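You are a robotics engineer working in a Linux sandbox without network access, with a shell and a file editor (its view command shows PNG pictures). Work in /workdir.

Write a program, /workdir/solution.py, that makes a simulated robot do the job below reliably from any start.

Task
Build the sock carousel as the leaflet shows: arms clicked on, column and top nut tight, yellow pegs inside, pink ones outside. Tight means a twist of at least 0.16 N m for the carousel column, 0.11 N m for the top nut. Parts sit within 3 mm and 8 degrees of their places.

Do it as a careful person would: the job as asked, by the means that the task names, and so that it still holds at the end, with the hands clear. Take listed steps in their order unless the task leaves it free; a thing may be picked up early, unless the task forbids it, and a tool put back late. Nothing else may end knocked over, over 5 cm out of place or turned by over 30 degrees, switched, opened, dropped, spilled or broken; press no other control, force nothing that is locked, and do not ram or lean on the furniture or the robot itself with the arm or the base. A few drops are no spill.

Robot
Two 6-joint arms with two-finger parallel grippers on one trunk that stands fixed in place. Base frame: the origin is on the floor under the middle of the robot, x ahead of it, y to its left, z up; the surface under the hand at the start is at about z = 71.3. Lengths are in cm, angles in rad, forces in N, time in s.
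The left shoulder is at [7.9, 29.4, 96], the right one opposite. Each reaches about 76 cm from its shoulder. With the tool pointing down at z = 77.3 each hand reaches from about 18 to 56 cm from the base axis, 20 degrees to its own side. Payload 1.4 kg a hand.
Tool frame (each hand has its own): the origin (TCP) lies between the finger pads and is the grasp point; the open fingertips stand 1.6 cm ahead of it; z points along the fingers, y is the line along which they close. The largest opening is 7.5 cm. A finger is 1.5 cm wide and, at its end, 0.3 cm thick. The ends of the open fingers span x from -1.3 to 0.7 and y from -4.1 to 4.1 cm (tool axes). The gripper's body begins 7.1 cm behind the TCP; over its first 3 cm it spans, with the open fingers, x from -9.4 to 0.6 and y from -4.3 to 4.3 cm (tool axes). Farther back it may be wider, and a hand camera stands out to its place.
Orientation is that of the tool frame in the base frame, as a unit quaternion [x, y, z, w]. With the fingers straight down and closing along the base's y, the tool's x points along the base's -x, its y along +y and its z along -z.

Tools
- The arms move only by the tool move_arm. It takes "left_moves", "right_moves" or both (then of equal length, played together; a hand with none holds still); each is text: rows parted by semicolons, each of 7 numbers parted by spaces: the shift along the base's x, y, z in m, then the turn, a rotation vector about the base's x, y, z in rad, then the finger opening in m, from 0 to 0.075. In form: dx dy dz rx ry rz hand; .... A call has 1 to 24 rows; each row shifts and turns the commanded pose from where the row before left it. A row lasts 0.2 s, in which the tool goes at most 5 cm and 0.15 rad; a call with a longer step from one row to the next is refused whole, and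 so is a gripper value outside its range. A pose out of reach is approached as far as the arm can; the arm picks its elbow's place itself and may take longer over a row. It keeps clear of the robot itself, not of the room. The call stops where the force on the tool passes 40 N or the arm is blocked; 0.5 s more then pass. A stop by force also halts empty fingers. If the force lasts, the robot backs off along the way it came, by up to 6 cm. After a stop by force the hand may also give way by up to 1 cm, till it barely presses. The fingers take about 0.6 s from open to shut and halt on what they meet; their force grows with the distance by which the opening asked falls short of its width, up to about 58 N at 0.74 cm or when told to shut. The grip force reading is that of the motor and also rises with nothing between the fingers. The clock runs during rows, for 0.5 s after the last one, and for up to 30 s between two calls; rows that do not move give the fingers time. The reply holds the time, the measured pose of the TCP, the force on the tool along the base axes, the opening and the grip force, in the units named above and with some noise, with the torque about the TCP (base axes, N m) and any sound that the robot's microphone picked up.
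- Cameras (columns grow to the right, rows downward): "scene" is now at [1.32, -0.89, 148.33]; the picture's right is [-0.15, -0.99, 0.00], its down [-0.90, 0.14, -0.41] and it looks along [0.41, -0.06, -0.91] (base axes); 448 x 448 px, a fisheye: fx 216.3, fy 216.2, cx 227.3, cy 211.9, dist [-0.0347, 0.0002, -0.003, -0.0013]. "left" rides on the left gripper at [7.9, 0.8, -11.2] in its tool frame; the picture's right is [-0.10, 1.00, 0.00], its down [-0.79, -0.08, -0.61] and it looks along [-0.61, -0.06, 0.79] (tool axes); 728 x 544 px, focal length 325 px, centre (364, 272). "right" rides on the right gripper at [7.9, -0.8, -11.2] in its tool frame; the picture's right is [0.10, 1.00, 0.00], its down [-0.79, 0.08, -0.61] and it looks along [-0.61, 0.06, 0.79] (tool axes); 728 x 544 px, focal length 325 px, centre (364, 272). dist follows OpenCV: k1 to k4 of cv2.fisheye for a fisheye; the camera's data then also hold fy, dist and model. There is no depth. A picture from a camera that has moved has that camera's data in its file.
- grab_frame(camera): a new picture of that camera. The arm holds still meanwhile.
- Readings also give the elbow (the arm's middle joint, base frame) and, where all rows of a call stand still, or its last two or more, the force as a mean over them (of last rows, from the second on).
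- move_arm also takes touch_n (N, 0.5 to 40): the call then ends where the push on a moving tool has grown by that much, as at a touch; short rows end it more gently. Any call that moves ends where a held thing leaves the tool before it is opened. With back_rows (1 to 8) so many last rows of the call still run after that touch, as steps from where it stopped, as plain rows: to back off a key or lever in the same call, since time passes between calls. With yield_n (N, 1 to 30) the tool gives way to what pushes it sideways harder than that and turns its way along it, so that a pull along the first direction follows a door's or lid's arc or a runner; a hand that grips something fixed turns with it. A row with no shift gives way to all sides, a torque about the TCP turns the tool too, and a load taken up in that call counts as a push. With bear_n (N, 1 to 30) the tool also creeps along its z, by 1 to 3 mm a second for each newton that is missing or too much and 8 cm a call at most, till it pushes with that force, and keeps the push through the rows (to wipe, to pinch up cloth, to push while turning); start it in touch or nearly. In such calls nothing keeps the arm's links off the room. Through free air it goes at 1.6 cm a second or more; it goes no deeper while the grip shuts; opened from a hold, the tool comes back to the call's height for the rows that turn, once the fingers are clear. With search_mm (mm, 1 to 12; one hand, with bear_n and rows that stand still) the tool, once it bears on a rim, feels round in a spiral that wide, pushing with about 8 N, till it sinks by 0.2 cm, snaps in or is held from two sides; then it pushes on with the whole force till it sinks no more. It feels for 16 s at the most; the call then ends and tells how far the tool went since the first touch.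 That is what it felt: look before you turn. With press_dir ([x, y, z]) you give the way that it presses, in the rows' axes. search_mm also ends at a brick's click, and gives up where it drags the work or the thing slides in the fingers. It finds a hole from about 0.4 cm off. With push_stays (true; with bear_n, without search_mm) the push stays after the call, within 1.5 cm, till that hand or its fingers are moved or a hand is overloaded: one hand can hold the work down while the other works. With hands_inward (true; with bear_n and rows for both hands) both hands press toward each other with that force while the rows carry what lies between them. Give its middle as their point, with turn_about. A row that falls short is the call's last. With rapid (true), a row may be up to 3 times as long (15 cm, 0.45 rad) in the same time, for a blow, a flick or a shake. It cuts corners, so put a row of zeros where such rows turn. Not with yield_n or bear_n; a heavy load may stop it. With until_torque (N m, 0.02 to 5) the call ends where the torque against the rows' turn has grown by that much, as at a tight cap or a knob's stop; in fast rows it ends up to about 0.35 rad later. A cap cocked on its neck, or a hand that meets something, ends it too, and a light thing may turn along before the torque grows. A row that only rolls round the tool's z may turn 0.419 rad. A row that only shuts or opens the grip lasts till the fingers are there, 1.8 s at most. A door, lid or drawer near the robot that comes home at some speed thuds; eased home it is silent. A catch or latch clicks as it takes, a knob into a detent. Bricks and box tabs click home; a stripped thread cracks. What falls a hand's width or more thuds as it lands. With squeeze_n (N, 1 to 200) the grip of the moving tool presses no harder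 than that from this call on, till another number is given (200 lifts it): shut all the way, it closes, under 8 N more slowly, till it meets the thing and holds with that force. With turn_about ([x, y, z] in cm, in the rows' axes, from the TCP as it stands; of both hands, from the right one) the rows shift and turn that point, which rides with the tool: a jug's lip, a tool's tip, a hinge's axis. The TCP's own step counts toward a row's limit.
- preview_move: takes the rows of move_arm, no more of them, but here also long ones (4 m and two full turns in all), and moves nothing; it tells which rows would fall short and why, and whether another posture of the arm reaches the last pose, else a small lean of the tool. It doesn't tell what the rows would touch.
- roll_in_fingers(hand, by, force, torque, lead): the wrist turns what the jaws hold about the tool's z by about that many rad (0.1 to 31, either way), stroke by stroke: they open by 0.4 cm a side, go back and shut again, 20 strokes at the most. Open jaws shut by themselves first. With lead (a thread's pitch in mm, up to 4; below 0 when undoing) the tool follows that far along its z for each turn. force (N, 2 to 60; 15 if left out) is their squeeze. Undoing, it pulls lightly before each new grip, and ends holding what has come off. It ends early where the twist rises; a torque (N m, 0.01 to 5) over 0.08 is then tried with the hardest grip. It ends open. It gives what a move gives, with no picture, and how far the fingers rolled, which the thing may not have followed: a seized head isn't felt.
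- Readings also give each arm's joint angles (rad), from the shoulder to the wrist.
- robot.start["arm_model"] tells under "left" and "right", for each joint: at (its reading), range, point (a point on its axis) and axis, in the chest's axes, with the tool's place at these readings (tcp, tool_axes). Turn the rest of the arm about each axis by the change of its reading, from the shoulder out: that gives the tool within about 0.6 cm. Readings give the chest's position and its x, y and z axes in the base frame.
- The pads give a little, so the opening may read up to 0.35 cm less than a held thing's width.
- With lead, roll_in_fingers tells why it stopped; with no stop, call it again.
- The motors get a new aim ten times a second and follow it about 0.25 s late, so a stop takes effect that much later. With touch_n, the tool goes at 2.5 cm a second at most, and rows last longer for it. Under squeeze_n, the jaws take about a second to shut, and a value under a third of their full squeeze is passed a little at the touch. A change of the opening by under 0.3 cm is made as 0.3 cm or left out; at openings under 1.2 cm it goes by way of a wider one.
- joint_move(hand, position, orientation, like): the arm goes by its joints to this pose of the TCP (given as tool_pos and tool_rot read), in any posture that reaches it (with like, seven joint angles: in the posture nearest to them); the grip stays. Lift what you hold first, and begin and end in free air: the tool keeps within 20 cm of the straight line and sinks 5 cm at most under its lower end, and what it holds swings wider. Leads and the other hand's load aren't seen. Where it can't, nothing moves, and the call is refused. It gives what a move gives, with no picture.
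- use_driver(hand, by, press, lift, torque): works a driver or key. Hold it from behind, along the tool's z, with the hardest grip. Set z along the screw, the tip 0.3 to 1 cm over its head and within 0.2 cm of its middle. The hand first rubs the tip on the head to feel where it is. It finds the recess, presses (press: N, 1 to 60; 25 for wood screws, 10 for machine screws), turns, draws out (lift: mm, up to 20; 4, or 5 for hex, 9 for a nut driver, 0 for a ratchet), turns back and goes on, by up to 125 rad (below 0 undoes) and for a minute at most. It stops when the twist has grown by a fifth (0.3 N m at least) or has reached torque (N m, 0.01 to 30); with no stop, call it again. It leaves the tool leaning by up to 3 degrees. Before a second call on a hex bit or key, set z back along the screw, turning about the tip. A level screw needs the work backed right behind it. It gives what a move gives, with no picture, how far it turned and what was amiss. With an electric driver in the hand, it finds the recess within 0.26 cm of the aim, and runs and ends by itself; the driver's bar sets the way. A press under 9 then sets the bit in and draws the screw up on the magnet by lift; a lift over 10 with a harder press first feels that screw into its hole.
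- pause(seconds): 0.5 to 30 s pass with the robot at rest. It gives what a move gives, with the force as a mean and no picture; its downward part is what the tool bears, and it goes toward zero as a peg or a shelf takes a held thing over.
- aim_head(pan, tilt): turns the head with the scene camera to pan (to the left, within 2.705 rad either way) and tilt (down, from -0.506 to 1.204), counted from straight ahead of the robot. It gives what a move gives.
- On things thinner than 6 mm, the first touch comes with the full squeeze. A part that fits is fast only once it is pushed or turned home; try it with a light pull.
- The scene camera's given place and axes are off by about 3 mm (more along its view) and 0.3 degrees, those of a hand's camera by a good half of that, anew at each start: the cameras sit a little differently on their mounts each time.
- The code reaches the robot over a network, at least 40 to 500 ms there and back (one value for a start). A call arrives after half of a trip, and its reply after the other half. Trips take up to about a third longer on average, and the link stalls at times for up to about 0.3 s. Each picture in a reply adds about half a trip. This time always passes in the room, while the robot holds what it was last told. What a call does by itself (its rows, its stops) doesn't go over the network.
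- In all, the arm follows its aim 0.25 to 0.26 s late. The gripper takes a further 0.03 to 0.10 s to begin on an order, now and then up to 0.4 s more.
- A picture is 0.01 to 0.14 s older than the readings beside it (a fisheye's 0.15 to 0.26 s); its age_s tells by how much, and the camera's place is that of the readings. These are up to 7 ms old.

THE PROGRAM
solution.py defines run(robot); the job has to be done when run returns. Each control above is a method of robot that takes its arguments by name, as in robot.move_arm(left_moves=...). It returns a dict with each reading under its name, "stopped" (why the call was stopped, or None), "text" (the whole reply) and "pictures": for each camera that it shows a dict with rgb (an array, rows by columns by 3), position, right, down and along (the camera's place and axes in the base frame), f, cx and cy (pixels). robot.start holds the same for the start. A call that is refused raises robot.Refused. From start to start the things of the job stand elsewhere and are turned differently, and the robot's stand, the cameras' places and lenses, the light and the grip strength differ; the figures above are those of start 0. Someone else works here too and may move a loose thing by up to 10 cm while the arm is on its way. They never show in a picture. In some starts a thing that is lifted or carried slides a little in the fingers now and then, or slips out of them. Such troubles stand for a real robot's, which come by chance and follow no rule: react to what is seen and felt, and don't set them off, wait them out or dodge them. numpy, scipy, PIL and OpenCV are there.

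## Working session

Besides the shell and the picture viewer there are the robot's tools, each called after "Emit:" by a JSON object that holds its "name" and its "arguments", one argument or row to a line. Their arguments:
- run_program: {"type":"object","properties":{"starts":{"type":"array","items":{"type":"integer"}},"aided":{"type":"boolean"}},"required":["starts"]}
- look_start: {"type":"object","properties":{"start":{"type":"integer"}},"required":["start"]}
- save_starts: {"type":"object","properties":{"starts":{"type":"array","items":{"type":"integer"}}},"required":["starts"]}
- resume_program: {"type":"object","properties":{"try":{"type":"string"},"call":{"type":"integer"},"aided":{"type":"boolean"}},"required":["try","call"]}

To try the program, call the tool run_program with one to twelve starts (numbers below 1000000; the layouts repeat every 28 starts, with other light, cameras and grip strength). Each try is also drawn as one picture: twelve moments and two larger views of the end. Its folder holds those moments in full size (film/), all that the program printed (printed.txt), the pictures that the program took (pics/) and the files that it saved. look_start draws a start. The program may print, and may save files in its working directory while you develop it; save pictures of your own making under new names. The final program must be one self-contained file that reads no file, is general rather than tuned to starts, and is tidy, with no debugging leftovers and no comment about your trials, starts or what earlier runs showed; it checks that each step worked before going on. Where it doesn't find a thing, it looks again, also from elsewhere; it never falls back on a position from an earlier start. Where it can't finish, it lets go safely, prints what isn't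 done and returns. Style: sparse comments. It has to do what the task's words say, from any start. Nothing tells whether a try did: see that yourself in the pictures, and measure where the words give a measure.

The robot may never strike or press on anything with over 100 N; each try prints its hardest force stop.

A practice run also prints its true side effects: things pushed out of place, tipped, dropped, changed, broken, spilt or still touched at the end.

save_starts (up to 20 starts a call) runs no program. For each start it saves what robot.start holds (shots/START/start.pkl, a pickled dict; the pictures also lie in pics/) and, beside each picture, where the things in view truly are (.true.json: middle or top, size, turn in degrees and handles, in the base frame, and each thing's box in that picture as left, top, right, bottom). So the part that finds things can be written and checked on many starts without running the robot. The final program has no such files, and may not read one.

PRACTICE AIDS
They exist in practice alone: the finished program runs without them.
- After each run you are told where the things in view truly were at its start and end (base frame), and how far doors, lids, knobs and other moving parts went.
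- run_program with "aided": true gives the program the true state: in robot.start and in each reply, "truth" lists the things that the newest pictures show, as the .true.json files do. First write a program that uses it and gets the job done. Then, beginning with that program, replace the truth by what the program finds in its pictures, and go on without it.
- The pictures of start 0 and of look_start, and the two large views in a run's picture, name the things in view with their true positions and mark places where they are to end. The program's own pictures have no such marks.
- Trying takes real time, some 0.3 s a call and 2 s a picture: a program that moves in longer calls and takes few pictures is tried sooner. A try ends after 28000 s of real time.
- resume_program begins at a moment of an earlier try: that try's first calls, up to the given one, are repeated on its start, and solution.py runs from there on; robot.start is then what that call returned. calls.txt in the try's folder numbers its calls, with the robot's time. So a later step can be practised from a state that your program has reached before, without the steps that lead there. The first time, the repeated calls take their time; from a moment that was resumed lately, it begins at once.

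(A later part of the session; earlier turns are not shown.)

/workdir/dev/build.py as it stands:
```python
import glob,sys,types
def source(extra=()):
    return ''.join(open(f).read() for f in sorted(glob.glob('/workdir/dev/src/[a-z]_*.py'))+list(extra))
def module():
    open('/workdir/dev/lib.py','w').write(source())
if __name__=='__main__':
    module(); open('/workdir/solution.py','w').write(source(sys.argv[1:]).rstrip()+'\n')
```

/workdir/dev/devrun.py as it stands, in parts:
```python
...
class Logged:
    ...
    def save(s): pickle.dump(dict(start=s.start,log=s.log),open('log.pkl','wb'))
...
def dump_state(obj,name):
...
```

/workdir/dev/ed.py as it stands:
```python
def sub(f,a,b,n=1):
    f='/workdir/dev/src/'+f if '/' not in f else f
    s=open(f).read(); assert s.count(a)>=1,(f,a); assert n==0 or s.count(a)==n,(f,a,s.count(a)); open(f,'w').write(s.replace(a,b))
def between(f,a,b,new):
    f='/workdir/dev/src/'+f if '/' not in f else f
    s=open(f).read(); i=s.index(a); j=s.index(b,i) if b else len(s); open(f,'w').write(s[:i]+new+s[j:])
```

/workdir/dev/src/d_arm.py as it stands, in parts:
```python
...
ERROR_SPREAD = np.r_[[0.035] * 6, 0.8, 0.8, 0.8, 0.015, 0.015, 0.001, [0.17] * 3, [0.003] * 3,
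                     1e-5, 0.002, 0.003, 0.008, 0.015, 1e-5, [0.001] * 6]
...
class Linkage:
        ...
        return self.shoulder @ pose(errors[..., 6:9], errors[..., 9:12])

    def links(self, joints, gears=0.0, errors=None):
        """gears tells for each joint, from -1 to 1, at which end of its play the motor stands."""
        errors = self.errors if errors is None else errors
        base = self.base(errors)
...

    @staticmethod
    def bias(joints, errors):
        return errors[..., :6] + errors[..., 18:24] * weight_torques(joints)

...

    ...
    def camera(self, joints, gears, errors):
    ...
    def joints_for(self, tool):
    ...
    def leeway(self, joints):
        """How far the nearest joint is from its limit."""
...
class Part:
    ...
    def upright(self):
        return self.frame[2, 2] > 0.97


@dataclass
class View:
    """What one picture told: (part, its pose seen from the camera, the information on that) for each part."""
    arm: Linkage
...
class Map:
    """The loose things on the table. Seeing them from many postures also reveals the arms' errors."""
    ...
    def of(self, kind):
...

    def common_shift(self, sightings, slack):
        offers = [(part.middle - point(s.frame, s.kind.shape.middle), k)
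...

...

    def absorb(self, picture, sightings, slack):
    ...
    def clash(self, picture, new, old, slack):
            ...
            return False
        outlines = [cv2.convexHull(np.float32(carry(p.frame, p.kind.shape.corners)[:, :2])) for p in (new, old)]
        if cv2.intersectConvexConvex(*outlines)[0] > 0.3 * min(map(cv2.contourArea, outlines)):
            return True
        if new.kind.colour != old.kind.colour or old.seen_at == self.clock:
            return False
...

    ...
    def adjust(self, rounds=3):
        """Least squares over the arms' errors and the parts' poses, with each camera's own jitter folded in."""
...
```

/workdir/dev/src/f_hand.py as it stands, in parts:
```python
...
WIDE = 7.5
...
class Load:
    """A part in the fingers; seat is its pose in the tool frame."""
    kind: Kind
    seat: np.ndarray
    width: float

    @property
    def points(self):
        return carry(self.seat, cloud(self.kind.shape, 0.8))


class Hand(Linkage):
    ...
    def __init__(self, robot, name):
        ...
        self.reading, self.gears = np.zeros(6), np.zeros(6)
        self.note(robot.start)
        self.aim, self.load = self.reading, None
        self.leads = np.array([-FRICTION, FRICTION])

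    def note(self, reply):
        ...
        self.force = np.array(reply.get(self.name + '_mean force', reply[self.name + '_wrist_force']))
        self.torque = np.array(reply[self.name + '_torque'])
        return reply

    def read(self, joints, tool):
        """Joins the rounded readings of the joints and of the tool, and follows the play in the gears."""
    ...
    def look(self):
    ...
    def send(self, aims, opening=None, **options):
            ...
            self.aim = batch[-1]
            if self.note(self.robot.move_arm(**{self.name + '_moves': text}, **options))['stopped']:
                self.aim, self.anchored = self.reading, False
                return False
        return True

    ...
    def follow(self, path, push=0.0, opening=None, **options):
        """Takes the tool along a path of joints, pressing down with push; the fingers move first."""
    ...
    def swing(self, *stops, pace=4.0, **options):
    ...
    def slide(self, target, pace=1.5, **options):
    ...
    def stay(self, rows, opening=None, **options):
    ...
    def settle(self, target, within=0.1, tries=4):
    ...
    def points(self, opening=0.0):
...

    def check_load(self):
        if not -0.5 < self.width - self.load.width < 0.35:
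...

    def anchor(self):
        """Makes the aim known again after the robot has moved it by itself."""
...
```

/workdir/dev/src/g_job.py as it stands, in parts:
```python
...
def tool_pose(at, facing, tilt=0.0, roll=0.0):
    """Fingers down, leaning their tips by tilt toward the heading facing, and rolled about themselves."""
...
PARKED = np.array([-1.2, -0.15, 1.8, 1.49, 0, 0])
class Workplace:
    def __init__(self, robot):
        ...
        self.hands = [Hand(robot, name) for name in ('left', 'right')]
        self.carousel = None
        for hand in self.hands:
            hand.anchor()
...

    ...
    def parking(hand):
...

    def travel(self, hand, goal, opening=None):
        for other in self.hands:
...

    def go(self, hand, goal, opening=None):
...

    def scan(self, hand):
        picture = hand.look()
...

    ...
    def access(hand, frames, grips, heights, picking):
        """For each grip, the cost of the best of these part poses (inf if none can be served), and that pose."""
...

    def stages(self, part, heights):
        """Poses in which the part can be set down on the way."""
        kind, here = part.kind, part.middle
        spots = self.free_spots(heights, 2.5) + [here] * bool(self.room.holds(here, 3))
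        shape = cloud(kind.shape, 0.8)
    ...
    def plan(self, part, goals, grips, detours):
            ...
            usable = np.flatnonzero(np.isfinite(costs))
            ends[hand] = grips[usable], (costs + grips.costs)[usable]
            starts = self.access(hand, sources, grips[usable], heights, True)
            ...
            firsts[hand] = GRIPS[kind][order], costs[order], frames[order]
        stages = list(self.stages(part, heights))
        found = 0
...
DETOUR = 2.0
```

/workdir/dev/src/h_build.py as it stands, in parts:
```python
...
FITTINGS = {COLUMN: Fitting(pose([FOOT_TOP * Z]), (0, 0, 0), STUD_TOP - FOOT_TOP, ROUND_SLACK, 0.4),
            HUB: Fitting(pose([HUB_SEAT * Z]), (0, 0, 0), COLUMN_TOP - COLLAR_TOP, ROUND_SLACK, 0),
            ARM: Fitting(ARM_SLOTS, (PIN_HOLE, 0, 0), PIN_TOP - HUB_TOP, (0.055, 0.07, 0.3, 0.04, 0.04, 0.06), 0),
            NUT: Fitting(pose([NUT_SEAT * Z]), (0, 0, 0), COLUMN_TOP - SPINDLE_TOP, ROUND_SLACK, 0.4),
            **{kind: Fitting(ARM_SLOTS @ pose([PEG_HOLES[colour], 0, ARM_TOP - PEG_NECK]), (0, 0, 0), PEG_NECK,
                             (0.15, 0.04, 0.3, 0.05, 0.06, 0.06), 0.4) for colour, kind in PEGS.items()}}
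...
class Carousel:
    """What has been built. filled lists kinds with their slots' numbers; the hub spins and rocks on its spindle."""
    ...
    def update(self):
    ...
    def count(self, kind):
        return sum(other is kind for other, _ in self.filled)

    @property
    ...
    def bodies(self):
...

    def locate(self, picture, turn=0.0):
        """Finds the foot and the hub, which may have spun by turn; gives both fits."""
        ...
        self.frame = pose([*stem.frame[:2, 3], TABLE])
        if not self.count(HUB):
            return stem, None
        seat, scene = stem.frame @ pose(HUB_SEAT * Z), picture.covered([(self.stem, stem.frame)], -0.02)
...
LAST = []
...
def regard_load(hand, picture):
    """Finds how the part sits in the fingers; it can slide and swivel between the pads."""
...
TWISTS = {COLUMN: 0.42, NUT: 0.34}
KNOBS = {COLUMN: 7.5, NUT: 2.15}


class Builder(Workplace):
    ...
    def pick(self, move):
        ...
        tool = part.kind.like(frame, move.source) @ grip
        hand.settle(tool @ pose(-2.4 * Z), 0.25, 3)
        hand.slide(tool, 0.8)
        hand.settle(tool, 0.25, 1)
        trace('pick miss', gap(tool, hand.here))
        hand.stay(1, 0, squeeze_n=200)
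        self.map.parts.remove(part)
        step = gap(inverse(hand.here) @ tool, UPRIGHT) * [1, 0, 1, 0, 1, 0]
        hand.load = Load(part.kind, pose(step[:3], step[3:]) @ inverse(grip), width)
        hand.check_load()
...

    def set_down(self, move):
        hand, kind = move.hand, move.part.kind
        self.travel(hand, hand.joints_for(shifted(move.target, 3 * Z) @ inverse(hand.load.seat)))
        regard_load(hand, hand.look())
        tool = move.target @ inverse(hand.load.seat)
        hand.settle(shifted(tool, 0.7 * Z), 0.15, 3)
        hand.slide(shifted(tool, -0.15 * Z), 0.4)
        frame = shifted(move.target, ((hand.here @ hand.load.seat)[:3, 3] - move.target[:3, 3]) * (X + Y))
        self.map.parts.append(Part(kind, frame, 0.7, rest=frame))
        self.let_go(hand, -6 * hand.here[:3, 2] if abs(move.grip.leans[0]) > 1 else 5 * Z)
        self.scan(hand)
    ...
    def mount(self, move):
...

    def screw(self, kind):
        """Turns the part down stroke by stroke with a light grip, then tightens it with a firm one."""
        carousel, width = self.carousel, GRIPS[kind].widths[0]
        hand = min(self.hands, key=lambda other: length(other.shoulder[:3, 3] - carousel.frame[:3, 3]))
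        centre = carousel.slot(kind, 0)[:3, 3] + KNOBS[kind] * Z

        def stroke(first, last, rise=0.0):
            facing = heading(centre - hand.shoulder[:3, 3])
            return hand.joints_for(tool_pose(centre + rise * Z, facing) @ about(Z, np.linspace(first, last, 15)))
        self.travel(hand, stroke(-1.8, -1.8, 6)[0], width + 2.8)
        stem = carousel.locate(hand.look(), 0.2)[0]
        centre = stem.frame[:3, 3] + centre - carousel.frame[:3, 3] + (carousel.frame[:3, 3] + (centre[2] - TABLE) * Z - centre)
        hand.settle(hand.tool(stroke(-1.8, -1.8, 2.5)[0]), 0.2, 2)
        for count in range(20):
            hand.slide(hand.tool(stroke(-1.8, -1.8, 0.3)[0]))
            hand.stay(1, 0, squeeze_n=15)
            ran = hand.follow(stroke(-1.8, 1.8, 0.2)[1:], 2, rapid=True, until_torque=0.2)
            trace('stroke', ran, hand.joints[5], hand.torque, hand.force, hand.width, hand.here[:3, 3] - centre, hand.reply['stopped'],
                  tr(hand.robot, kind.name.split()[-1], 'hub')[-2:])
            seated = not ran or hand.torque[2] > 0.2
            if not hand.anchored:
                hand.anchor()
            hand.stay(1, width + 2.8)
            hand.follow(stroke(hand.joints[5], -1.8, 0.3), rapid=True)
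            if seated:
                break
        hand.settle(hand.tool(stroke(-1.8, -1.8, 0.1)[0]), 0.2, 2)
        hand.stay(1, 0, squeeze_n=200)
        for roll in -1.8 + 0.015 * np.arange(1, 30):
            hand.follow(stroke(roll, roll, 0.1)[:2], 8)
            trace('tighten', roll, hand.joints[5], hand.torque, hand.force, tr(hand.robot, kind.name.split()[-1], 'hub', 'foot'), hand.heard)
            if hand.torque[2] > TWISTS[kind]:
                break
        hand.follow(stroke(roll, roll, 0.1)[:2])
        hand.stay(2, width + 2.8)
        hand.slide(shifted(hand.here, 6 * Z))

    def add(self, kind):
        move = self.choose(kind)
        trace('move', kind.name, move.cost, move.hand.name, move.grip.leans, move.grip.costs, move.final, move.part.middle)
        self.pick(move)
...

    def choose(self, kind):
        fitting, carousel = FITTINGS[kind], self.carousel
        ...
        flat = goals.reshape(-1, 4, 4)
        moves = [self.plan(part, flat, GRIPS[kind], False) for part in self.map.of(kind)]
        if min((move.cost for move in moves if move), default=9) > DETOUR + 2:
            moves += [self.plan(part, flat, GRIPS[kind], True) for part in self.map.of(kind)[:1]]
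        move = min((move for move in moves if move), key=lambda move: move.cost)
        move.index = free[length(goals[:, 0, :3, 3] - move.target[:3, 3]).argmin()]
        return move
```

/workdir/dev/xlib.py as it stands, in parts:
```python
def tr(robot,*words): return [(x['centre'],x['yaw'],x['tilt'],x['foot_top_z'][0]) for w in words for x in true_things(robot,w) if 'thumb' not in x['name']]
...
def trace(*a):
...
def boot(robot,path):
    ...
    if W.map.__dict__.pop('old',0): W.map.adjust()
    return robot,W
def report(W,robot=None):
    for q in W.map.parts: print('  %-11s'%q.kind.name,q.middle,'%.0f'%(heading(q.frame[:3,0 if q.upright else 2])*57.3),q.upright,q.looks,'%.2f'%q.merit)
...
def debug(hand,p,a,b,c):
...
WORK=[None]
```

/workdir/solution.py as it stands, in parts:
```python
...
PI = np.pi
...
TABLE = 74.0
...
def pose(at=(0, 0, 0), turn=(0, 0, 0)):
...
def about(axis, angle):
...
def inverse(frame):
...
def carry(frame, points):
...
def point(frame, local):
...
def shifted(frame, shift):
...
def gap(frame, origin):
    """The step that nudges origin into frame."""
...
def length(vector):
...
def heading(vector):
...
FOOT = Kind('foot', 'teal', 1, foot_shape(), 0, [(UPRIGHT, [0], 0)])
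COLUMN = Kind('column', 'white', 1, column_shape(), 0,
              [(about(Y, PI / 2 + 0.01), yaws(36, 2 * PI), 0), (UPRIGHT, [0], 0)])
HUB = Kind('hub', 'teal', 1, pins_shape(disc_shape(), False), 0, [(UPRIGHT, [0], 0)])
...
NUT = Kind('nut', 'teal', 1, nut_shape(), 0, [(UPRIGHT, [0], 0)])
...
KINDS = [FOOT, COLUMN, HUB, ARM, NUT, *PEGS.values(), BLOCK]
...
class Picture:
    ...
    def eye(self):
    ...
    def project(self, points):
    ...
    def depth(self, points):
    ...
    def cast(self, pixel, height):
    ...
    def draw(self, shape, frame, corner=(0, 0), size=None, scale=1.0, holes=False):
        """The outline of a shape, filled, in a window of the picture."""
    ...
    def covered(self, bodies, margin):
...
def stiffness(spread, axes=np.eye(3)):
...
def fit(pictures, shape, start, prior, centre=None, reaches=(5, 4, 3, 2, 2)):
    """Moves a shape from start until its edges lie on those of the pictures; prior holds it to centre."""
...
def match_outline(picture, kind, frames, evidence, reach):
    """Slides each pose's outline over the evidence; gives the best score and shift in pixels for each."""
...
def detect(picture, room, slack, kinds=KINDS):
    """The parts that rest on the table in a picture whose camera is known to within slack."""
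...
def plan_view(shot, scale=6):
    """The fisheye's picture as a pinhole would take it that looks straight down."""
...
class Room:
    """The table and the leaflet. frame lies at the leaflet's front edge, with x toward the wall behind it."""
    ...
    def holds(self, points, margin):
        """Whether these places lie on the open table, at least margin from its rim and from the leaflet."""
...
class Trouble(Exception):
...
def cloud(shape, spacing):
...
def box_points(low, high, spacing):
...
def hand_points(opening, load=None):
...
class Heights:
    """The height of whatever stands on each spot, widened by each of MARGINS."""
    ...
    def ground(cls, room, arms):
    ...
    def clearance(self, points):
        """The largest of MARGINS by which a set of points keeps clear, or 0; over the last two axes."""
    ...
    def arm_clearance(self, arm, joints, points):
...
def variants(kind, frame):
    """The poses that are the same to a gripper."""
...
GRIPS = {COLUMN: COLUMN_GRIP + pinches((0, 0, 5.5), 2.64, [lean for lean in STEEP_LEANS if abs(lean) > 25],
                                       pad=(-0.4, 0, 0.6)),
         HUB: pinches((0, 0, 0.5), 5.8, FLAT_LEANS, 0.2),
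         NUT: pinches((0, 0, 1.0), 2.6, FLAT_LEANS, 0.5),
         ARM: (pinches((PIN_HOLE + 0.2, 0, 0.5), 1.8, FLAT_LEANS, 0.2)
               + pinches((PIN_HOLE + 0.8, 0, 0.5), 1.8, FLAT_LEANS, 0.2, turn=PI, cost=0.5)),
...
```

```bash
cd /workdir; cat > /tmp/e3.py <<'EOF'
import sys; sys.path.insert(0,'/workdir/dev')
from ed import *
# ---- map
sub('d_arm.py',"""        outlines = [cv2.convexHull(np.float32(carry(p.frame, p.kind.shape.corners)[:, :2])) for p in (new, old)]
        if cv2.intersectConvexConvex(*outlines)[0] > 0.3 * min(map(cv2.contourArea, outlines)):
            return True
""","""        if new.overlaps(old):
            return True
""")
sub('d_arm.py',"""        return self.frame[2, 2] > 0.97
""","""        return self.frame[2, 2] > 0.97

    def overlaps(self, other):
        outlines = [cv2.convexHull(np.float32(carry(p.frame, p.kind.shape.corners)[:, :2])) for p in (self, other)]
        return cv2.intersectConvexConvex(*outlines)[0] > 0.3 * min(map(cv2.contourArea, outlines))
""")
sub('d_arm.py',"""    def common_shift(""","""    def sure(self, kind):
        return [part for part in self.of(kind) if part.looks and part.merit > 0.5]

    def prune(self, loose):
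        \"\"\"Drops doubles, and doubtful parts beyond the number of their kind that is loose.\"\"\"
        ranked, self.parts = sorted(self.parts, key=lambda part: -part.merit), []
        for part in ranked:
            spare = len(self.sure(part.kind)) >= loose(part.kind) and part.merit < 0.7
            if not spare and not any(part.overlaps(other) for other in self.parts):
                self.parts.append(part)

    def common_shift(""")
# ---- workplace
between('g_job.py',"        self.carousel = None\n","    @staticmethod\n    def parking",'''        self.carousel, self.doubt = None, 0
        for hand in self.hands:
            hand.anchor()
            hand.swing(np.r_[hand.aim[0], PARKED[1:]], self.parking(hand))
        robot.aim_head(pan=-0.15, tilt=0.95)
        self.room = Room(self.overview())
        self.ground = Heights.ground(self.room, self.hands)
        self.map = Map(self.room, self.hands)

    def overview(self):
        plan = plan_view(self.robot.grab_frame(camera='scene')['pictures']['scene'])
        plan.view = View(None, None, None, plan.camera)
        return plan

    def loose(self, kind):
        return kind.count - (self.carousel.count(kind) if self.carousel else 0)

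''')
between('g_job.py',"    def travel(","    def go(",'''    def park(self, hands):
        for hand in hands:
            if np.abs(hand.aim - self.parking(hand)).max() > 0.15:
                self.go(hand, self.parking(hand))

    def travel(self, hand, goal, opening=None):
        self.park([other for other in self.hands if other is not hand])
        self.go(hand, goal, opening)

''')
between('g_job.py',"    def scan(","    @staticmethod\n    def access",'''    def take_in(self, picture, slack):
        scene = picture.covered(self.carousel.bodies(), 0.2) if self.carousel else picture
        self.map.absorb(scene, detect(scene, self.room, slack, [kind for kind in KINDS if self.loose(kind)]), slack)
        self.map.adjust()
        self.map.prune(self.loose)
        return scene

    def scan(self, hand):
        known = sum(view.arm is hand and len(view.notes) > 1 for view in self.map.views)
        return self.take_in(hand.look(), 1.0 if known < 2 else 0.6 if known < 5 else 0.25)

    def viewpoints(self, hand, spots, weights, size):
        """Free postures that look toward these spots, and which of the spots each one shows."""
        rng = self.random
        aims = rng.choice(spots, size, p=weights / weights.sum()) + rng.normal(size=(size, 3)) * [4, 4, 0]
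        tools = (tool_pose(aims, heading(aims - hand.shoulder[:3, 3]), rng.uniform(-0.15, 0.95, size))
                 @ about(X, rng.normal(0, 0.25, size)) @ about(Z, rng.uniform(-1.7, 1.7, size))
                 @ pose(np.outer(rng.uniform(11, 20, size), -Z)))
        joints = hand.joints_for(tools)
        joints = joints[(hand.leeway(joints) > 0.06) & (tools[:, 2, 3] > TABLE + 10)]
        joints = joints[self.heights().arm_clearance(hand, joints + [0, 0.06, 0, 0, 0, 0], hand_points(WIDE)) >= 2]
        local = carry(inverse(hand.camera(joints, 0.0, hand.errors)), spots)
        across, down = (local[..., k] / np.maximum(local[..., 2], 0.1) for k in (0, 1))
        return joints, (np.abs(across) < 0.9) & (down > -0.7) & (down < -0.05) & (local[..., 2] < 33)

    def survey(self, hand, count):
        """Looks at the table from varied postures, chosen to show many parts and to tell the arm's errors apart."""
        looks = np.array([part.looks for part in self.map.parts], float)
        joints, shows = self.viewpoints(hand, np.array([part.middle for part in self.map.parts]), 1 + 0 * looks, 1500)
        trials = hand.errors + np.vstack([np.zeros(len(ERROR_SPREAD)), np.diag(ERROR_SPREAD) * 1e-3])
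        cameras = hand.camera(joints[:, None], 0.0, trials)
        slopes = gap(cameras[:, 1:], cameras[:, :1]) * 1e3 * [1, 1, 1, 25, 25, 25] / 0.15
        slopes *= (np.minimum(shows.sum(1), 4)[:, None, None] / 4) ** 2
        known, chosen = np.eye(len(ERROR_SPREAD)), []
        for _ in range(count):
            gain = np.linalg.slogdet(np.eye(6) + np.swapaxes(slopes, 1, 2) @ np.linalg.inv(known) @ slopes)[1]
            best = np.argmax(gain + shows @ (1.5 / (1 + looks) ** 2))
            known, looks = known + slopes[best] @ slopes[best].T, looks + shows[best]
            chosen.append(best)
        for step in range(count):
            best = min(chosen, key=lambda k: -shows[k].sum() if step < 2 else length(joints[k] - hand.aim))
            chosen.remove(best)
            self.travel(hand, joints[best])
            self.scan(hand)

    def search(self, kind, count, looks):
        """Looks round the table until so many parts of this kind are known, first where the head sees their colour."""
        if len(self.map.sure(kind)) >= count:
            return True
        self.park(self.hands)
        plan = self.take_in(self.overview(), 0.3)
        plan = plan.covered([(part.kind.shape, part.frame) for part in self.map.parts if part.looks and part.merit > 0.5], 0.7)
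        spots = box_points((10, -85, TABLE + 1), (85, 45, TABLE + 1), 2.5)
        spots = spots[self.room.holds(spots, 0.5)]
        colour = cv2.blur(np.float32(plan.masks[kind.colour] & plan.free & ~plan.draw(self.room.leaflet, self.room.frame)), (17, 17))
        weights = 0.004 + colour[tuple(plan.project(spots).astype(int).clip(0, plan.size - 1).T[::-1])]
        for hand in self.hands:
            weights += 0.03 * np.exp(-(length((spots - hand.last_held)[:, :2]) / 12) ** 2)
        for _ in range(looks):
            options = [(hand, *view) for hand in self.hands for view in zip(*self.viewpoints(hand, spots, weights, 300))]
            hand, joints, shows = max(options, key=lambda option: option[2] @ weights)
            self.travel(hand, joints)
            self.scan(hand)
            weights[shows] *= 0.35
            trace('search', kind.name, len(self.map.sure(kind)), count)
            if len(self.map.sure(kind)) >= count:
                return True
        return False

''')
sub('g_job.py','''    def stages(self, part, heights):
        """Poses in which the part can be set down on the way."""
        kind, here = part.kind, part.middle
''','''    def stages(self, kind, here, heights):
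        """Poses in which a part can be set down on the way."""
''')
sub('g_job.py',"self.stages(part, heights)","self.stages(kind, part.middle, heights)")
sub('g_job.py',"ends[hand] = grips[usable], (costs + grips.costs)[usable]","ends[hand] = grips[usable], (costs + grips.costs + self.doubt * self.random.random(len(costs)))[usable]")
sub('f_hand.py',"        self.aim, self.load = self.reading, None\n","        self.aim, self.load, self.last_held = self.reading, None, np.full(3, -100.0)\n")
between('f_hand.py',"    def check_load(","    def anchor",'''    def holds(self):
        return bool(self.load) and -0.5 < self.width - self.load.width < 0.35

    def check_load(self):
        if not self.holds():
            raise Trouble('the %s is not held properly' % self.load.kind.name)

''')
sub('f_hand.py',"""        self.torque = np.array(reply[self.name + '_torque'])
        return reply
""","""        self.torque = np.array(reply[self.name + '_torque'])
        if self.load:
            self.last_held = self.here[:3, 3]
""")
sub('f_hand.py',"""        self.note(robot.start)
        self.aim, self.load, self.last_held = self.reading, None, np.full(3, -100.0)
""","""        self.load, self.last_held = None, np.full(3, -100.0)
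        self.note(robot.start)
        self.aim = self.reading
""")
sub('f_hand.py',"""            if self.note(self.robot.move_arm(**{self.name + '_moves': text}, **options))['stopped']:
""","""            self.note(self.robot.move_arm(**{self.name + '_moves': text}, **options))
            if self.reply['stopped']:
""")
# ---- carousel
sub('h_build.py',"        return sum(other is kind for other, _ in self.filled)\n","        return (kind is FOOT) + sum(other is kind for other, _ in self.filled)\n")
between('h_build.py',"    def locate(","        if not self.count(HUB):\n            return stem, None",'''    def find(self, picture, reach):
        """Takes the foot's rough place from its colour."""
        evidence = np.float32(picture.masks['teal'] & picture.free) + 0.45 * ~(picture.masks['table'] | picture.masks['teal'])
        middle = point(self.frame, FOOT.shape.middle)
        (score, shift), = match_outline(picture, FOOT, [self.frame], np.float32(evidence), reach * picture.focal / picture.depth(middle))
        trace('find', score, shift)
        if score > 0.4:
            self.frame = shifted(self.frame, picture.cast(picture.project(middle) + shift, middle[2]) - middle)

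    def fit_stem(self, picture):
        prior = stiffness([0.4, 0.4, 0.12, 0.006, 0.006, 0.01])
        return fit([picture.covered(self.bodies()[1:], 0.15)], self.stem, self.frame, prior, reaches=(8, 6, 4, 3, 2, 2))

    def locate(self, picture, turn=0.0):
        """Finds the foot and the hub, which may have spun by turn; gives both fits."""
        stem = self.fit_stem(picture)
        if stem.met < 0.5:
            twin = copy.copy(self)
            twin.find(picture, 3)
            stem = max(stem, twin.fit_stem(picture), key=lambda result: result.met)
        if stem.met < 0.35:
            raise Trouble('the carousel is not where it was')
        self.frame = pose([*stem.frame[:2, 3], TABLE])
''')
sub('h_build.py',"""        hand.settle(tool, 0.25, 1)
        trace('pick miss', gap(tool, hand.here))
""","""        hand.settle(tool, 0.3, 3)
        trace('pick miss', gap(tool, hand.here))
""")
sub('h_build.py',"""        hand.settle(tool @ pose(-2.4 * Z), 0.25, 3)
        hand.slide(tool, 0.8)
""","""        hand.settle(tool @ pose(-2.4 * Z), 0.3, 3)
        if not hand.slide(tool, 0.8):
            raise Trouble('something is in the way of the %s' % part.kind.name)
""")
sub('h_build.py',"hand.load = Load(part.kind, pose(step[:3], step[3:]) @ inverse(grip), width)","hand.load = Load(part.kind, pose(step[:3], step[3:]) @ inverse(grip), width, move)")
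sub('f_hand.py',"    width: float\n\n    @property\n    def points","    width: float\n    move: Move\n\n    @property\n    def points")
sub('h_build.py',"""    def set_down(self, move):
        hand, kind = move.hand, move.part.kind
        self.travel(hand, hand.joints_for(shifted(move.target, 3 * Z) @ inverse(hand.load.seat)))
        regard_load(hand, hand.look())
        tool = move.target @ inverse(hand.load.seat)
""","""    def set_down(self, hand, target):
        kind, lean = hand.load.kind, hand.load.move.grip.leans[0]
        self.travel(hand, hand.joints_for(shifted(target, 3 * Z) @ inverse(hand.load.seat)))
        hand.check_load()
        regard_load(hand, hand.look())
        tool = target @ inverse(hand.load.seat)
""")
sub('h_build.py',"frame = shifted(move.target, ((hand.here @ hand.load.seat)[:3, 3] - move.target[:3, 3]) * (X + Y))","frame = shifted(target, ((hand.here @ hand.load.seat)[:3, 3] - target[:3, 3]) * (X + Y))")
sub('h_build.py',"self.map.parts.append(Part(kind, frame, 0.7, rest=frame))","self.map.parts.append(Part(kind, frame, 0.7, looks=1, rest=frame))")
sub('h_build.py',"if abs(move.grip.leans[0]) > 1 else 5 * Z)","if abs(lean) > 1 else 5 * Z)")
between('h_build.py',"    def screw(","    def choose(",'''    def screw(self, kind):
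        """Turns the part down stroke by stroke with a light grip, then tightens it with a firm one."""
        carousel, opening = self.carousel, GRIPS[kind].widths[0] + 2.8
        hand = min(self.hands, key=lambda other: length(other.shoulder[:3, 3] - carousel.frame[:3, 3]))
        knob = FITTINGS[kind].slots[0][:3, 3] + KNOBS[kind] * Z
        centre = point(carousel.frame, knob)

        def over(roll, rise):
            return tool_pose(centre + rise * Z, heading(centre - hand.shoulder[:3, 3])) @ about(Z, roll)

        def come_over():
            self.travel(hand, hand.joints_for(over(-SWEEP, 5)), opening)
            picture = hand.look()
            LAST[:] = carousel.locate(picture, PI / 4)
            debug(hand, picture, None, *LAST)
            centre[:] = point(LAST[0].frame, knob)
            hand.settle(over(-SWEEP, 2.5), 0.2, 2)
        come_over()
        for count in range(20):
            hand.slide(over(-SWEEP, 0.3))
            hand.stay(1, 0, squeeze_n=15)
            ran = hand.follow(hand.joints_for(over(np.linspace(-SWEEP, SWEEP, 15)[1:], 0.2)), 2, rapid=True, until_torque=0.2)
            trace('stroke', ran, hand.joints[5], hand.torque, hand.force, hand.width, hand.here[:3, 3] - centre, hand.reply['stopped'],
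                  tr(hand.robot, kind.name.split()[-1], 'hub')[-2:])
            seated = not ran or hand.torque[2] > 0.2
            hand.stay(1, opening)
            if seated:
                break
            hand.follow(hand.joints_for(over(np.linspace(hand.joints[5], -SWEEP, 12), 0.3)), rapid=True)
        hand.slide(shifted(hand.here, 4 * Z))
        come_over()
        hand.slide(over(-SWEEP, 0.1))
        hand.settle(over(-SWEEP, 0.1), 0.2, 2)
        hand.stay(1, 0, squeeze_n=200)
        for roll in -SWEEP + 0.02 * np.arange(1, 40):
            hand.follow(hand.joints_for(over([roll, roll], 0.1)), 8)
            trace('tighten', roll, hand.joints[5], hand.torque, hand.force, tr(hand.robot, kind.name.split()[-1], 'hub', 'foot'), hand.heard)
            if hand.torque[2] > TWISTS[kind]:
                self.tight.add(kind)
                break
        hand.follow(hand.joints_for(over([hand.joints[5]] * 2, 0.1)))
        hand.stay(2, opening)
        hand.slide(shifted(hand.here, 5 * Z))
        if kind not in self.tight:
            raise Trouble('the %s does not get tight' % kind.name)

    def add(self, kind):
        if not self.search(kind, 1, 12):
            raise Trouble('the %s is not to be seen' % kind.name)
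        move = self.choose(kind)
        trace('move', kind.name, move.cost, move.hand.name, move.grip.leans, move.grip.costs, move.final, move.part.middle)
        self.pick(move)
        if move.final:
            self.mount(move)
        else:
            self.set_down(move.hand, move.target)

    def put_back(self, hand):
        """Sets the load down where it came from, or else on a free spot."""
        load, heights = hand.load, self.heights()
        source = load.move.source
        for frame in [source, *self.stages(load.kind, source[:3, 3], heights)]:
            cost, target = self.access(hand, variants(load.kind, frame), load.move.grip, heights, False)
            if np.isfinite(cost[0]) and heights.clearance(carry(frame, cloud(load.kind.shape, 0.8)) + 0.2 * Z) >= 0.3:
                return self.set_down(hand, target[0])
        raise Trouble('no room to put the %s down' % load.kind.name)

    def recover(self):
        """Empties the hands, lifts them clear and takes stock."""
        for hand in self.hands:
            kind, low = hand.load and hand.load.kind, self.heights().clearance(carry(hand.here, hand.points())) < 2
            if kind and not hand.holds():
                hand.stay(2, max(hand.width, hand.load.width) + 1.2)
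                hand.load = None
            if low:
                hand.slide(shifted(hand.here, 4 * Z), 0.8)
            if hand.load:
                self.put_back(hand)
            elif kind:
                self.scan(hand)
                self.search(kind, self.loose(kind), 5)

    def attempt(self, step, *arguments):
        """Tries a step until it goes through."""
        for self.doubt in range(8):
            try:
                if self.doubt:
                    self.recover()
                return step(*arguments)
            except (Trouble, self.robot.Refused) as trouble:
                print('Trying again:', trouble)
                trace('TROUBLE', trouble)
        raise Trouble('too many setbacks')

    def look_round(self):
        self.take_in(self.overview(), 0.3)
        for hand in self.hands:
            self.survey(hand, 8)
        for kind in KINDS[:-1]:
            self.search(kind, kind.count, 4)
        if not self.map.sure(FOOT):
            raise Trouble('the foot is not to be seen')
        foot = self.map.sure(FOOT)[0]
        self.map.parts.remove(foot)
        self.carousel, self.tight = Carousel(foot.middle), set()

    def build(self):
        if not self.carousel:
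            self.attempt(self.look_round)
            checkpoint(self)
        for kind in FITTINGS:
            while self.loose(kind):
                self.attempt(self.add, kind)
                checkpoint(self)
            if kind in TWISTS and kind not in self.tight:
                self.attempt(self.screw, kind)
                checkpoint(self)
        self.park(self.hands)

''')
sub('h_build.py',"KNOBS = {COLUMN: 7.5, NUT: 2.15}\n","KNOBS = {COLUMN: 7.5, NUT: 2.15}\nSWEEP = 1.8\n")
sub('h_build.py',"""        moves = [self.plan(part, flat, GRIPS[kind], False) for part in self.map.of(kind)]
        if min((move.cost for move in moves if move), default=9) > DETOUR + 2:
            moves += [self.plan(part, flat, GRIPS[kind], True) for part in self.map.of(kind)[:1]]
        move = min((move for move in moves if move), key=lambda move: move.cost)
""","""        parts = self.map.sure(kind)[:len(free)]
        moves = [self.plan(part, flat, GRIPS[kind], False) for part in parts]
        if min((move.cost for move in moves if move), default=99) > DETOUR + 2 + self.doubt:
            moves += [self.plan(part, flat, GRIPS[kind], True) for part in parts]
        move = min((move for move in moves if move), key=lambda move: move.cost, default=None)
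        if not move:
            raise Trouble('no hand can take hold of the %s' % kind.name)
""")
EOF
python3 /tmp/e3.py && python3 - <<'EOF'
import sys; sys.path.insert(0,'/workdir/dev')
from ed import *
sub('/workdir/dev/xlib.py',"    return robot,W\n","""    W.__dict__.setdefault('tight',{COLUMN}); W.doubt=0
    for h in W.hands: h.__dict__.setdefault('last_held',np.full(3,-100.))
    if W.carousel: W.carousel.update()
    return robot,W
def checkpoint(W):
    dump_state(W,'state_%d.pkl'%W.robot.n); print('== state %d t=%.0f cpu=%.0f'%(W.robot.n,max(h.reply['time_s'] for h in W.hands),time.process_time()),[(k.name,i) for k,i in W.carousel.filled][-1:])
""")
EOF
cat > dev/go <<'EOF'
#!/bin/bash
# dev/go [RUN CALL [code]] : build solution.py that resumes from a saved state (or runs from the start)
cd /workdir
if [ -n "$1" ]; then d=$(ls -d runs/$(printf %03d ${1%%.*})_start$( [[ $1 == *.* ]] && echo ${1##*.} || echo '*')); echo $d; boot="robot,W=boot(robot,'/workdir/$d/state_$2.pkl')"; else boot="robot=Logged(robot); W=WORK[0]=Builder(robot)"; fi
cat > /tmp/main.py <<EOT
def run(robot):
    $boot
    try:
        ${3:-W.build()}
    except Exception: traceback.print_exc(file=sys.stdout)
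    robot.save()
EOT
python3 dev/build.py dev/devrun.py dev/xlib.py /tmp/main.py && python3 -c "import solution" && python3 -m pyflakes solution.py 2>/dev/null | head
EOF
chmod +x dev/go; dev/go 28 424
```

```text
runs/028_start1
```

Emit:
{"name": "resume_program", "arguments": {
  "try": "028_start1",
  "call": 424,
  "aided": true
}}

```text
start 1: the program ran to its end; ended at 639 s after 13 calls; force stops 0; side effects: none; picture: runs/031_start1/film.png
truly, at the start (base frame, cm): weighted carousel foot middle [37.8, 6.1, 75.8], turned -91.0 degrees; carousel hub middle [48.3, -24.1, 75.1], turned -125.0 degrees; carousel arm middle [23.7, -17.2, 74.5], turned -106.0 degrees; carousel arm middle [30.4, -15.8, 74.5], turned -90.0 degrees; carousel arm middle [36.0, -13.1, 74.5], turned -89.0 degrees; carousel arm middle [46.2, -9.7, 74.5], turned -100.0 degrees; yellow sock peg middle [44.6, -32.5, 76.6], turned 139.0 degrees; yellow sock peg middle [20.9, -27.7, 76.6], turned 162.0 degrees; yellow sock peg middle [41.3, -15.9, 76.6], turned 88.0 degrees; yellow sock peg middle [38.8, -22.3, 76.6], turned 23.0 degrees; pink sock peg middle [32.1, -8.1, 76.6], turned 170.0 degrees; pink sock peg middle [41.5, -10.3, 76.6], turned 174.0 degrees; pink sock peg middle [47.9, -37.4, 76.6], turned -103.0 degrees; carousel column middle [26.3, -3.3, 75.6], turned -171.0 degrees; top nut middle [63.9, -34.8, 75.0], turned -179.0 degrees; peg block middle [32.5, -29.5, 75.2], turned -90.0 degrees
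truly, at the end (base frame, cm): weighted carousel foot middle [37.8, 6.3, 75.8], turned -99.0 degrees; carousel arm middle [33.2, 2.4, 86.3], turned -141.0 degrees; carousel arm middle [34.4, -18.4, 74.5], turned -91.0 degrees; carousel arm middle [46.2, -9.7, 74.5], turned -100.0 degrees; yellow sock peg middle [44.6, -32.5, 76.6], turned 139.0 degrees; yellow sock peg middle [20.9, -27.7, 76.6], turned 162.0 degrees; yellow sock peg middle [41.3, -15.9, 76.6], turned 88.0 degrees; yellow sock peg middle [38.8, -22.3, 76.6], turned 23.0 degrees; pink sock peg middle [32.1, -8.1, 76.6], turned 170.0 degrees; pink sock peg middle [24.1, -41.3, 76.6], turned -158.0 degrees; pink sock peg middle [41.5, -10.3, 76.6], turned 174.0 degrees; pink sock peg middle [47.9, -37.4, 76.6], turned -103.0 degrees; top nut middle [63.9, -34.8, 75.0], turned -179.0 degrees; peg block middle [32.5, -29.5, 75.2], turned -90.0 degrees; carousel leaflet middle [64.5, -4.4, 87.3], turned -88.0 degrees; sock middle [-7.7, -57.5, 71.8], its own corners (two of the hem, then the upper outer ends) [[10.1, -64.8, 72.2], [-3.7, -49.5, 71.5], [-27.6, -55.7, 71.6], [-24.8, -63.3, 71.7]], the middle of its top edge [-2.5, -57.9, 71.5], 100% lying open
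[424] move arm 3.62 left [0.35] [0.56] True [ 36.29 -12.61  74.5 ]
[428] confirm arm 0.77 150.00 0.73 [-0.08 -0.09  0.   -0.   -0.    0.  ]
[433] pick miss [-0.11  0.09 -0.77  0.01  0.   -0.  ]
Trying again: the arm is not held properly
[434] TROUBLE the arm is not held properly
Trying again: no hand can take hold of the arm
[437] TROUBLE no hand can take hold of the arm
Trying again: no hand can take hold of the arm
[437] TROUBLE no hand can take hold of the arm
Trying again: no hand can take hold of the arm
[437] TROUBLE no hand can take hold of the arm
Trying again: no hand can take hold of the arm
[437] TROUBLE no hand can take hold of the arm
Trying again: no hand can take hold of the arm
[437] TROUBLE no hand can take hold of the arm
Trying again: no hand can take hold of the arm
[437] TROUBLE no hand can take hold of the arm
Trying again: no hand can take hold of the arm
[437] TROUBLE no hand can take hold of the arm
Traceback (most recent call last):
  File "solution.py", line 2010, in run
    W.build()
    ~~~~~~~^^
  File "solution.py", line 1915, in build
    self.attempt(self.add, kind)
    ~~~~~~~~~~~~^^^^^^^^^^^^^^^^
  File "solution.py", line 1895, in attempt
    raise Trouble('too many setbacks')
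<run_path>.Trouble: too many setbacks
```

```bash
cd /workdir; cat dev/lay.py | head -30; python3 - <<'EOF'
import json,glob
T=json.load(open(glob.glob('shots/1/pics/*scene*.true.json')[0]))
print(type(T), T if not isinstance(T,list) else T[:3])
EOF
sed -n 1,30p dev/t_room.py
```

```text
import json,pickle,numpy as np,cv2
ims=[]
for s in range(28):
    T={}
    for c in ['scene','left','right']:
        for t in json.load(open(f'shots/{s}/pics/000_{c}.true.json'))['things']:
            T[(t['name'],tuple(t['centre']))]=t
    im=np.full((400,480,3),255,np.uint8)
    k=4.0
    P=lambda x,y:(int(220-y*k),int(390-x*k))
    for sy in(30,-30):
        for r in (20,56,62):
            cv2.circle(im,P(6,sy),int(r*k),(200,200,200),1)
    out=[]
    for t in T.values():
        if 'size' not in t: print(s,t); continue
        c=np.array(t['centre']); a=np.radians(t['yaw']); sz=t['size']
        if 'column' in t['name']: sz=[11.9,3.4]
        col={'yellow sock peg':(0,200,220),'pink sock peg':(180,100,255),'carousel arm':(100,100,100),'peg block':(30,90,160),'carousel column':(255,0,0),'top nut':(0,160,0)}.get(t['name'],(140,140,0))
        if t['name'] in('weighted carousel foot','carousel hub','top nut'):
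            cv2.circle(im,P(*c[:2]),int(sz[0]/2*k),col,-1)
        else:
            R=np.array([[np.cos(a),-np.sin(a)],[np.sin(a),np.cos(a)]])
            pts=[P(*(c[:2]+R@np.array([i*sz[0]/2,j*sz[1]/2]))) for i,j in((1,1),(1,-1),(-1,-1),(-1,1))]
            cv2.fillPoly(im,[np.array(pts)],col)
        dl=np.hypot(c[0]-6,c[1]-30);dr=np.hypot(c[0]-6,c[1]+30)
        if min(dl,dr)>56 or min(dl,dr)<18 or t['name'].startswith('weigh'): out.append('%s %.0f/%.0f'%(t['name'],dl,dr))
        if t['tilt'] not in (0,91) : print('tilt',s,t)
    print(s,len(T),out)
    cv2.putText(im,str(s),(5,25),0,0.9,(0,0,0),2)
<class 'dict'> {'time_s': 0.0, 'things': [{'name': 'weighted carousel foot', 'centre': [37.8, 6.1, 75.8], 'size': [13.2, 13.2, 3.6], 'yaw': -91.0, 'tilt': 0, 'foot_top_z': [74.0, 77.6], 'box': [137, 274, 173, 307]}, {'name': 'carousel hub', 'centre': [48.3, -24.1, 75.1], 'size': [5.8, 5.8, 2.1], 'yaw': -125.0, 'tilt': 0, 'foot_top_z': [74.0, 76.1], 'box': [203, 230, 216, 243]}, {'name': 'carousel arm', 'centre': [23.7, -17.2, 74.5], 'size': [9.8, 1.8, 1.0], 'yaw': -106.0, 'tilt': 0, 'foot_top_z': [74.0, 75.0], 'box': [213, 286, 240, 297]}, {'name': 'carousel arm', 'centre': [30.4, -15.8, 74.5], 'size': [9.8, 1.8, 1.0], 'yaw': -90.0, 'tilt': 0, 'foot_top_z': [74.0, 75.0], 'box': [201, 271, 226, 287]}, {'name': 'carousel arm', 'centre': [36.0, -13.1, 74.5], 'size': [9.8, 1.8, 1.0], 'yaw': -89.0, 'tilt': 0, 'foot_top_z': [74.0, 75.0], 'box': [189, 262, 213, 279]}, {'name': 'carousel arm', 'centre': [46.2, -9.7, 74.5], 'size': [9.8, 1.8, 1.0], 'yaw': -100.0, 'tilt': 0, 'foot_top_z': [74.0, 75.0], 'box': [169, 249, 194, 261]}, {'name': 'yellow sock peg', 'centre': [44.6, -32.5, 76.6], 'size': [2.0, 1.4, 5.3], 'yaw': 139.0, 'tilt': 0, 'foot_top_z': [74.0, 79.3]}, {'name': 'yellow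 sock peg', 'centre': [20.9, -27.7, 76.6], 'size': [2.0, 1.4, 5.3], 'yaw': 162.0, 'tilt': 0, 'foot_top_z': [74.0, 79.3]}, {'name': 'yellow sock peg', 'centre': [41.3, -15.9, 76.6], 'size': [2.0, 1.4, 5.3], 'yaw': 88.0, 'tilt': 0, 'foot_top_z': [74.0, 79.3]}, {'name': 'yellow sock peg', 'centre': [38.8, -22.3, 76.6], 'size': [2.0, 1.4, 5.3], 'yaw': 23.0, 'tilt': 0, 'foot_top_z': [74.0, 79.3]}, {'name': 'pink sock peg', 'centre': [32.1, -8.1, 76.6], 'size': [2.0, 1.4, 5.3], 'yaw': 170.0, 'tilt': 0, 'foot_top_z': [74.0, 79.3]}, {'name': 'pink sock peg', 'centre': [41.5, -10.3, 76.6], 'size': [2.0, 1.4, 5.3], 'yaw': 174.0, 'tilt': 0, 'foot_top_z': [74.0, 79.3]}, {'name': 'pink sock peg', 'centre': [47.9, -37.4, 76.6], 'size': [2.0, 1.4, 5.3], 'yaw': -103.0, 'tilt': 0, 'foot_top_z': [74.0, 79.3]}, {'name': 'carousel column', 'centre': [26.3, -3.3, 75.6], 'size': [3.4, 3.4, 11.9], 'yaw': -171.0, 'tilt': 91, 'foot_top_z': [73.9, 77.4], 'box': [176, 287, 200, 315]}, {'name': 'top nut', 'centre': [63.9, -34.8, 75.0], 'size': [5.2, 5.2, 2.0], 'yaw': -179.0, 'tilt': 0, 'foot_top_z': [74.0, 76.0], 'box': [208, 198, 219, 208]}, {'name': 'peg block', 'centre': [32.5, -29.5, 75.2], 'size': [9.0, 18.0, 2.4], 'yaw': -90.0, 'tilt': 0, 'foot_top_z': [74.0, 76.4], 'box': [221, 235, 265, 283]}]}
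import sys,time; sys.path.insert(0,'/workdir/dev')
import build; build.module()
from lib import *; from sheet import load,pics
def show(p,S,im=None):
    im=np.ascontiguousarray(p.rgb[...,::-1].astype(np.uint8)) if im is None else im
    for s in S:
        m=p.draw(s.kind.shape,s.fit.frame,holes=True); c,_=cv2.findContours(np.uint8(m),cv2.RETR_LIST,cv2.CHAIN_APPROX_NONE)
        cv2.drawContours(im,c,-1,(0,0,255),1); u=p.project(s.frame[:3,3]).astype(int)
        cv2.putText(im,'%s%.2f'%(s.kind.name[0],s.score),(u[0]+8,u[1]),0,.45,(0,255,255),1)
    return im
if __name__=='__main__':
  ims=[]
  for s in (0,5,13,14,15,19):
    h,shot,e=pics(load(f'9.{s}'))[0]; t=time.time()
    p=plan_view(shot); room=Room(p); t1=time.time(); S=detect(p,room,0.3)
    print(s,np.round([*room.frame[:2,3],heading(room.frame[:3,0])*57.3,room.half,*room.low,*room.high],1),t1-t,time.time()-t1,len(S))
    im=show(p,S)
    for poly in (carry(room.frame,oblong(*(room.high-room.low)/2,0,*(room.high+room.low)/2)),carry(room.frame,oblong(10,room.half,0,10))): cv2.polylines(im,[np.int32(p.project(poly))],True,(0,255,0))
    ims.append(im[220:680,150:850])
  cv2.imwrite('dev/a.png',np.vstack([np.hstack(ims[:3]),np.hstack(ims[3:])]))
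```

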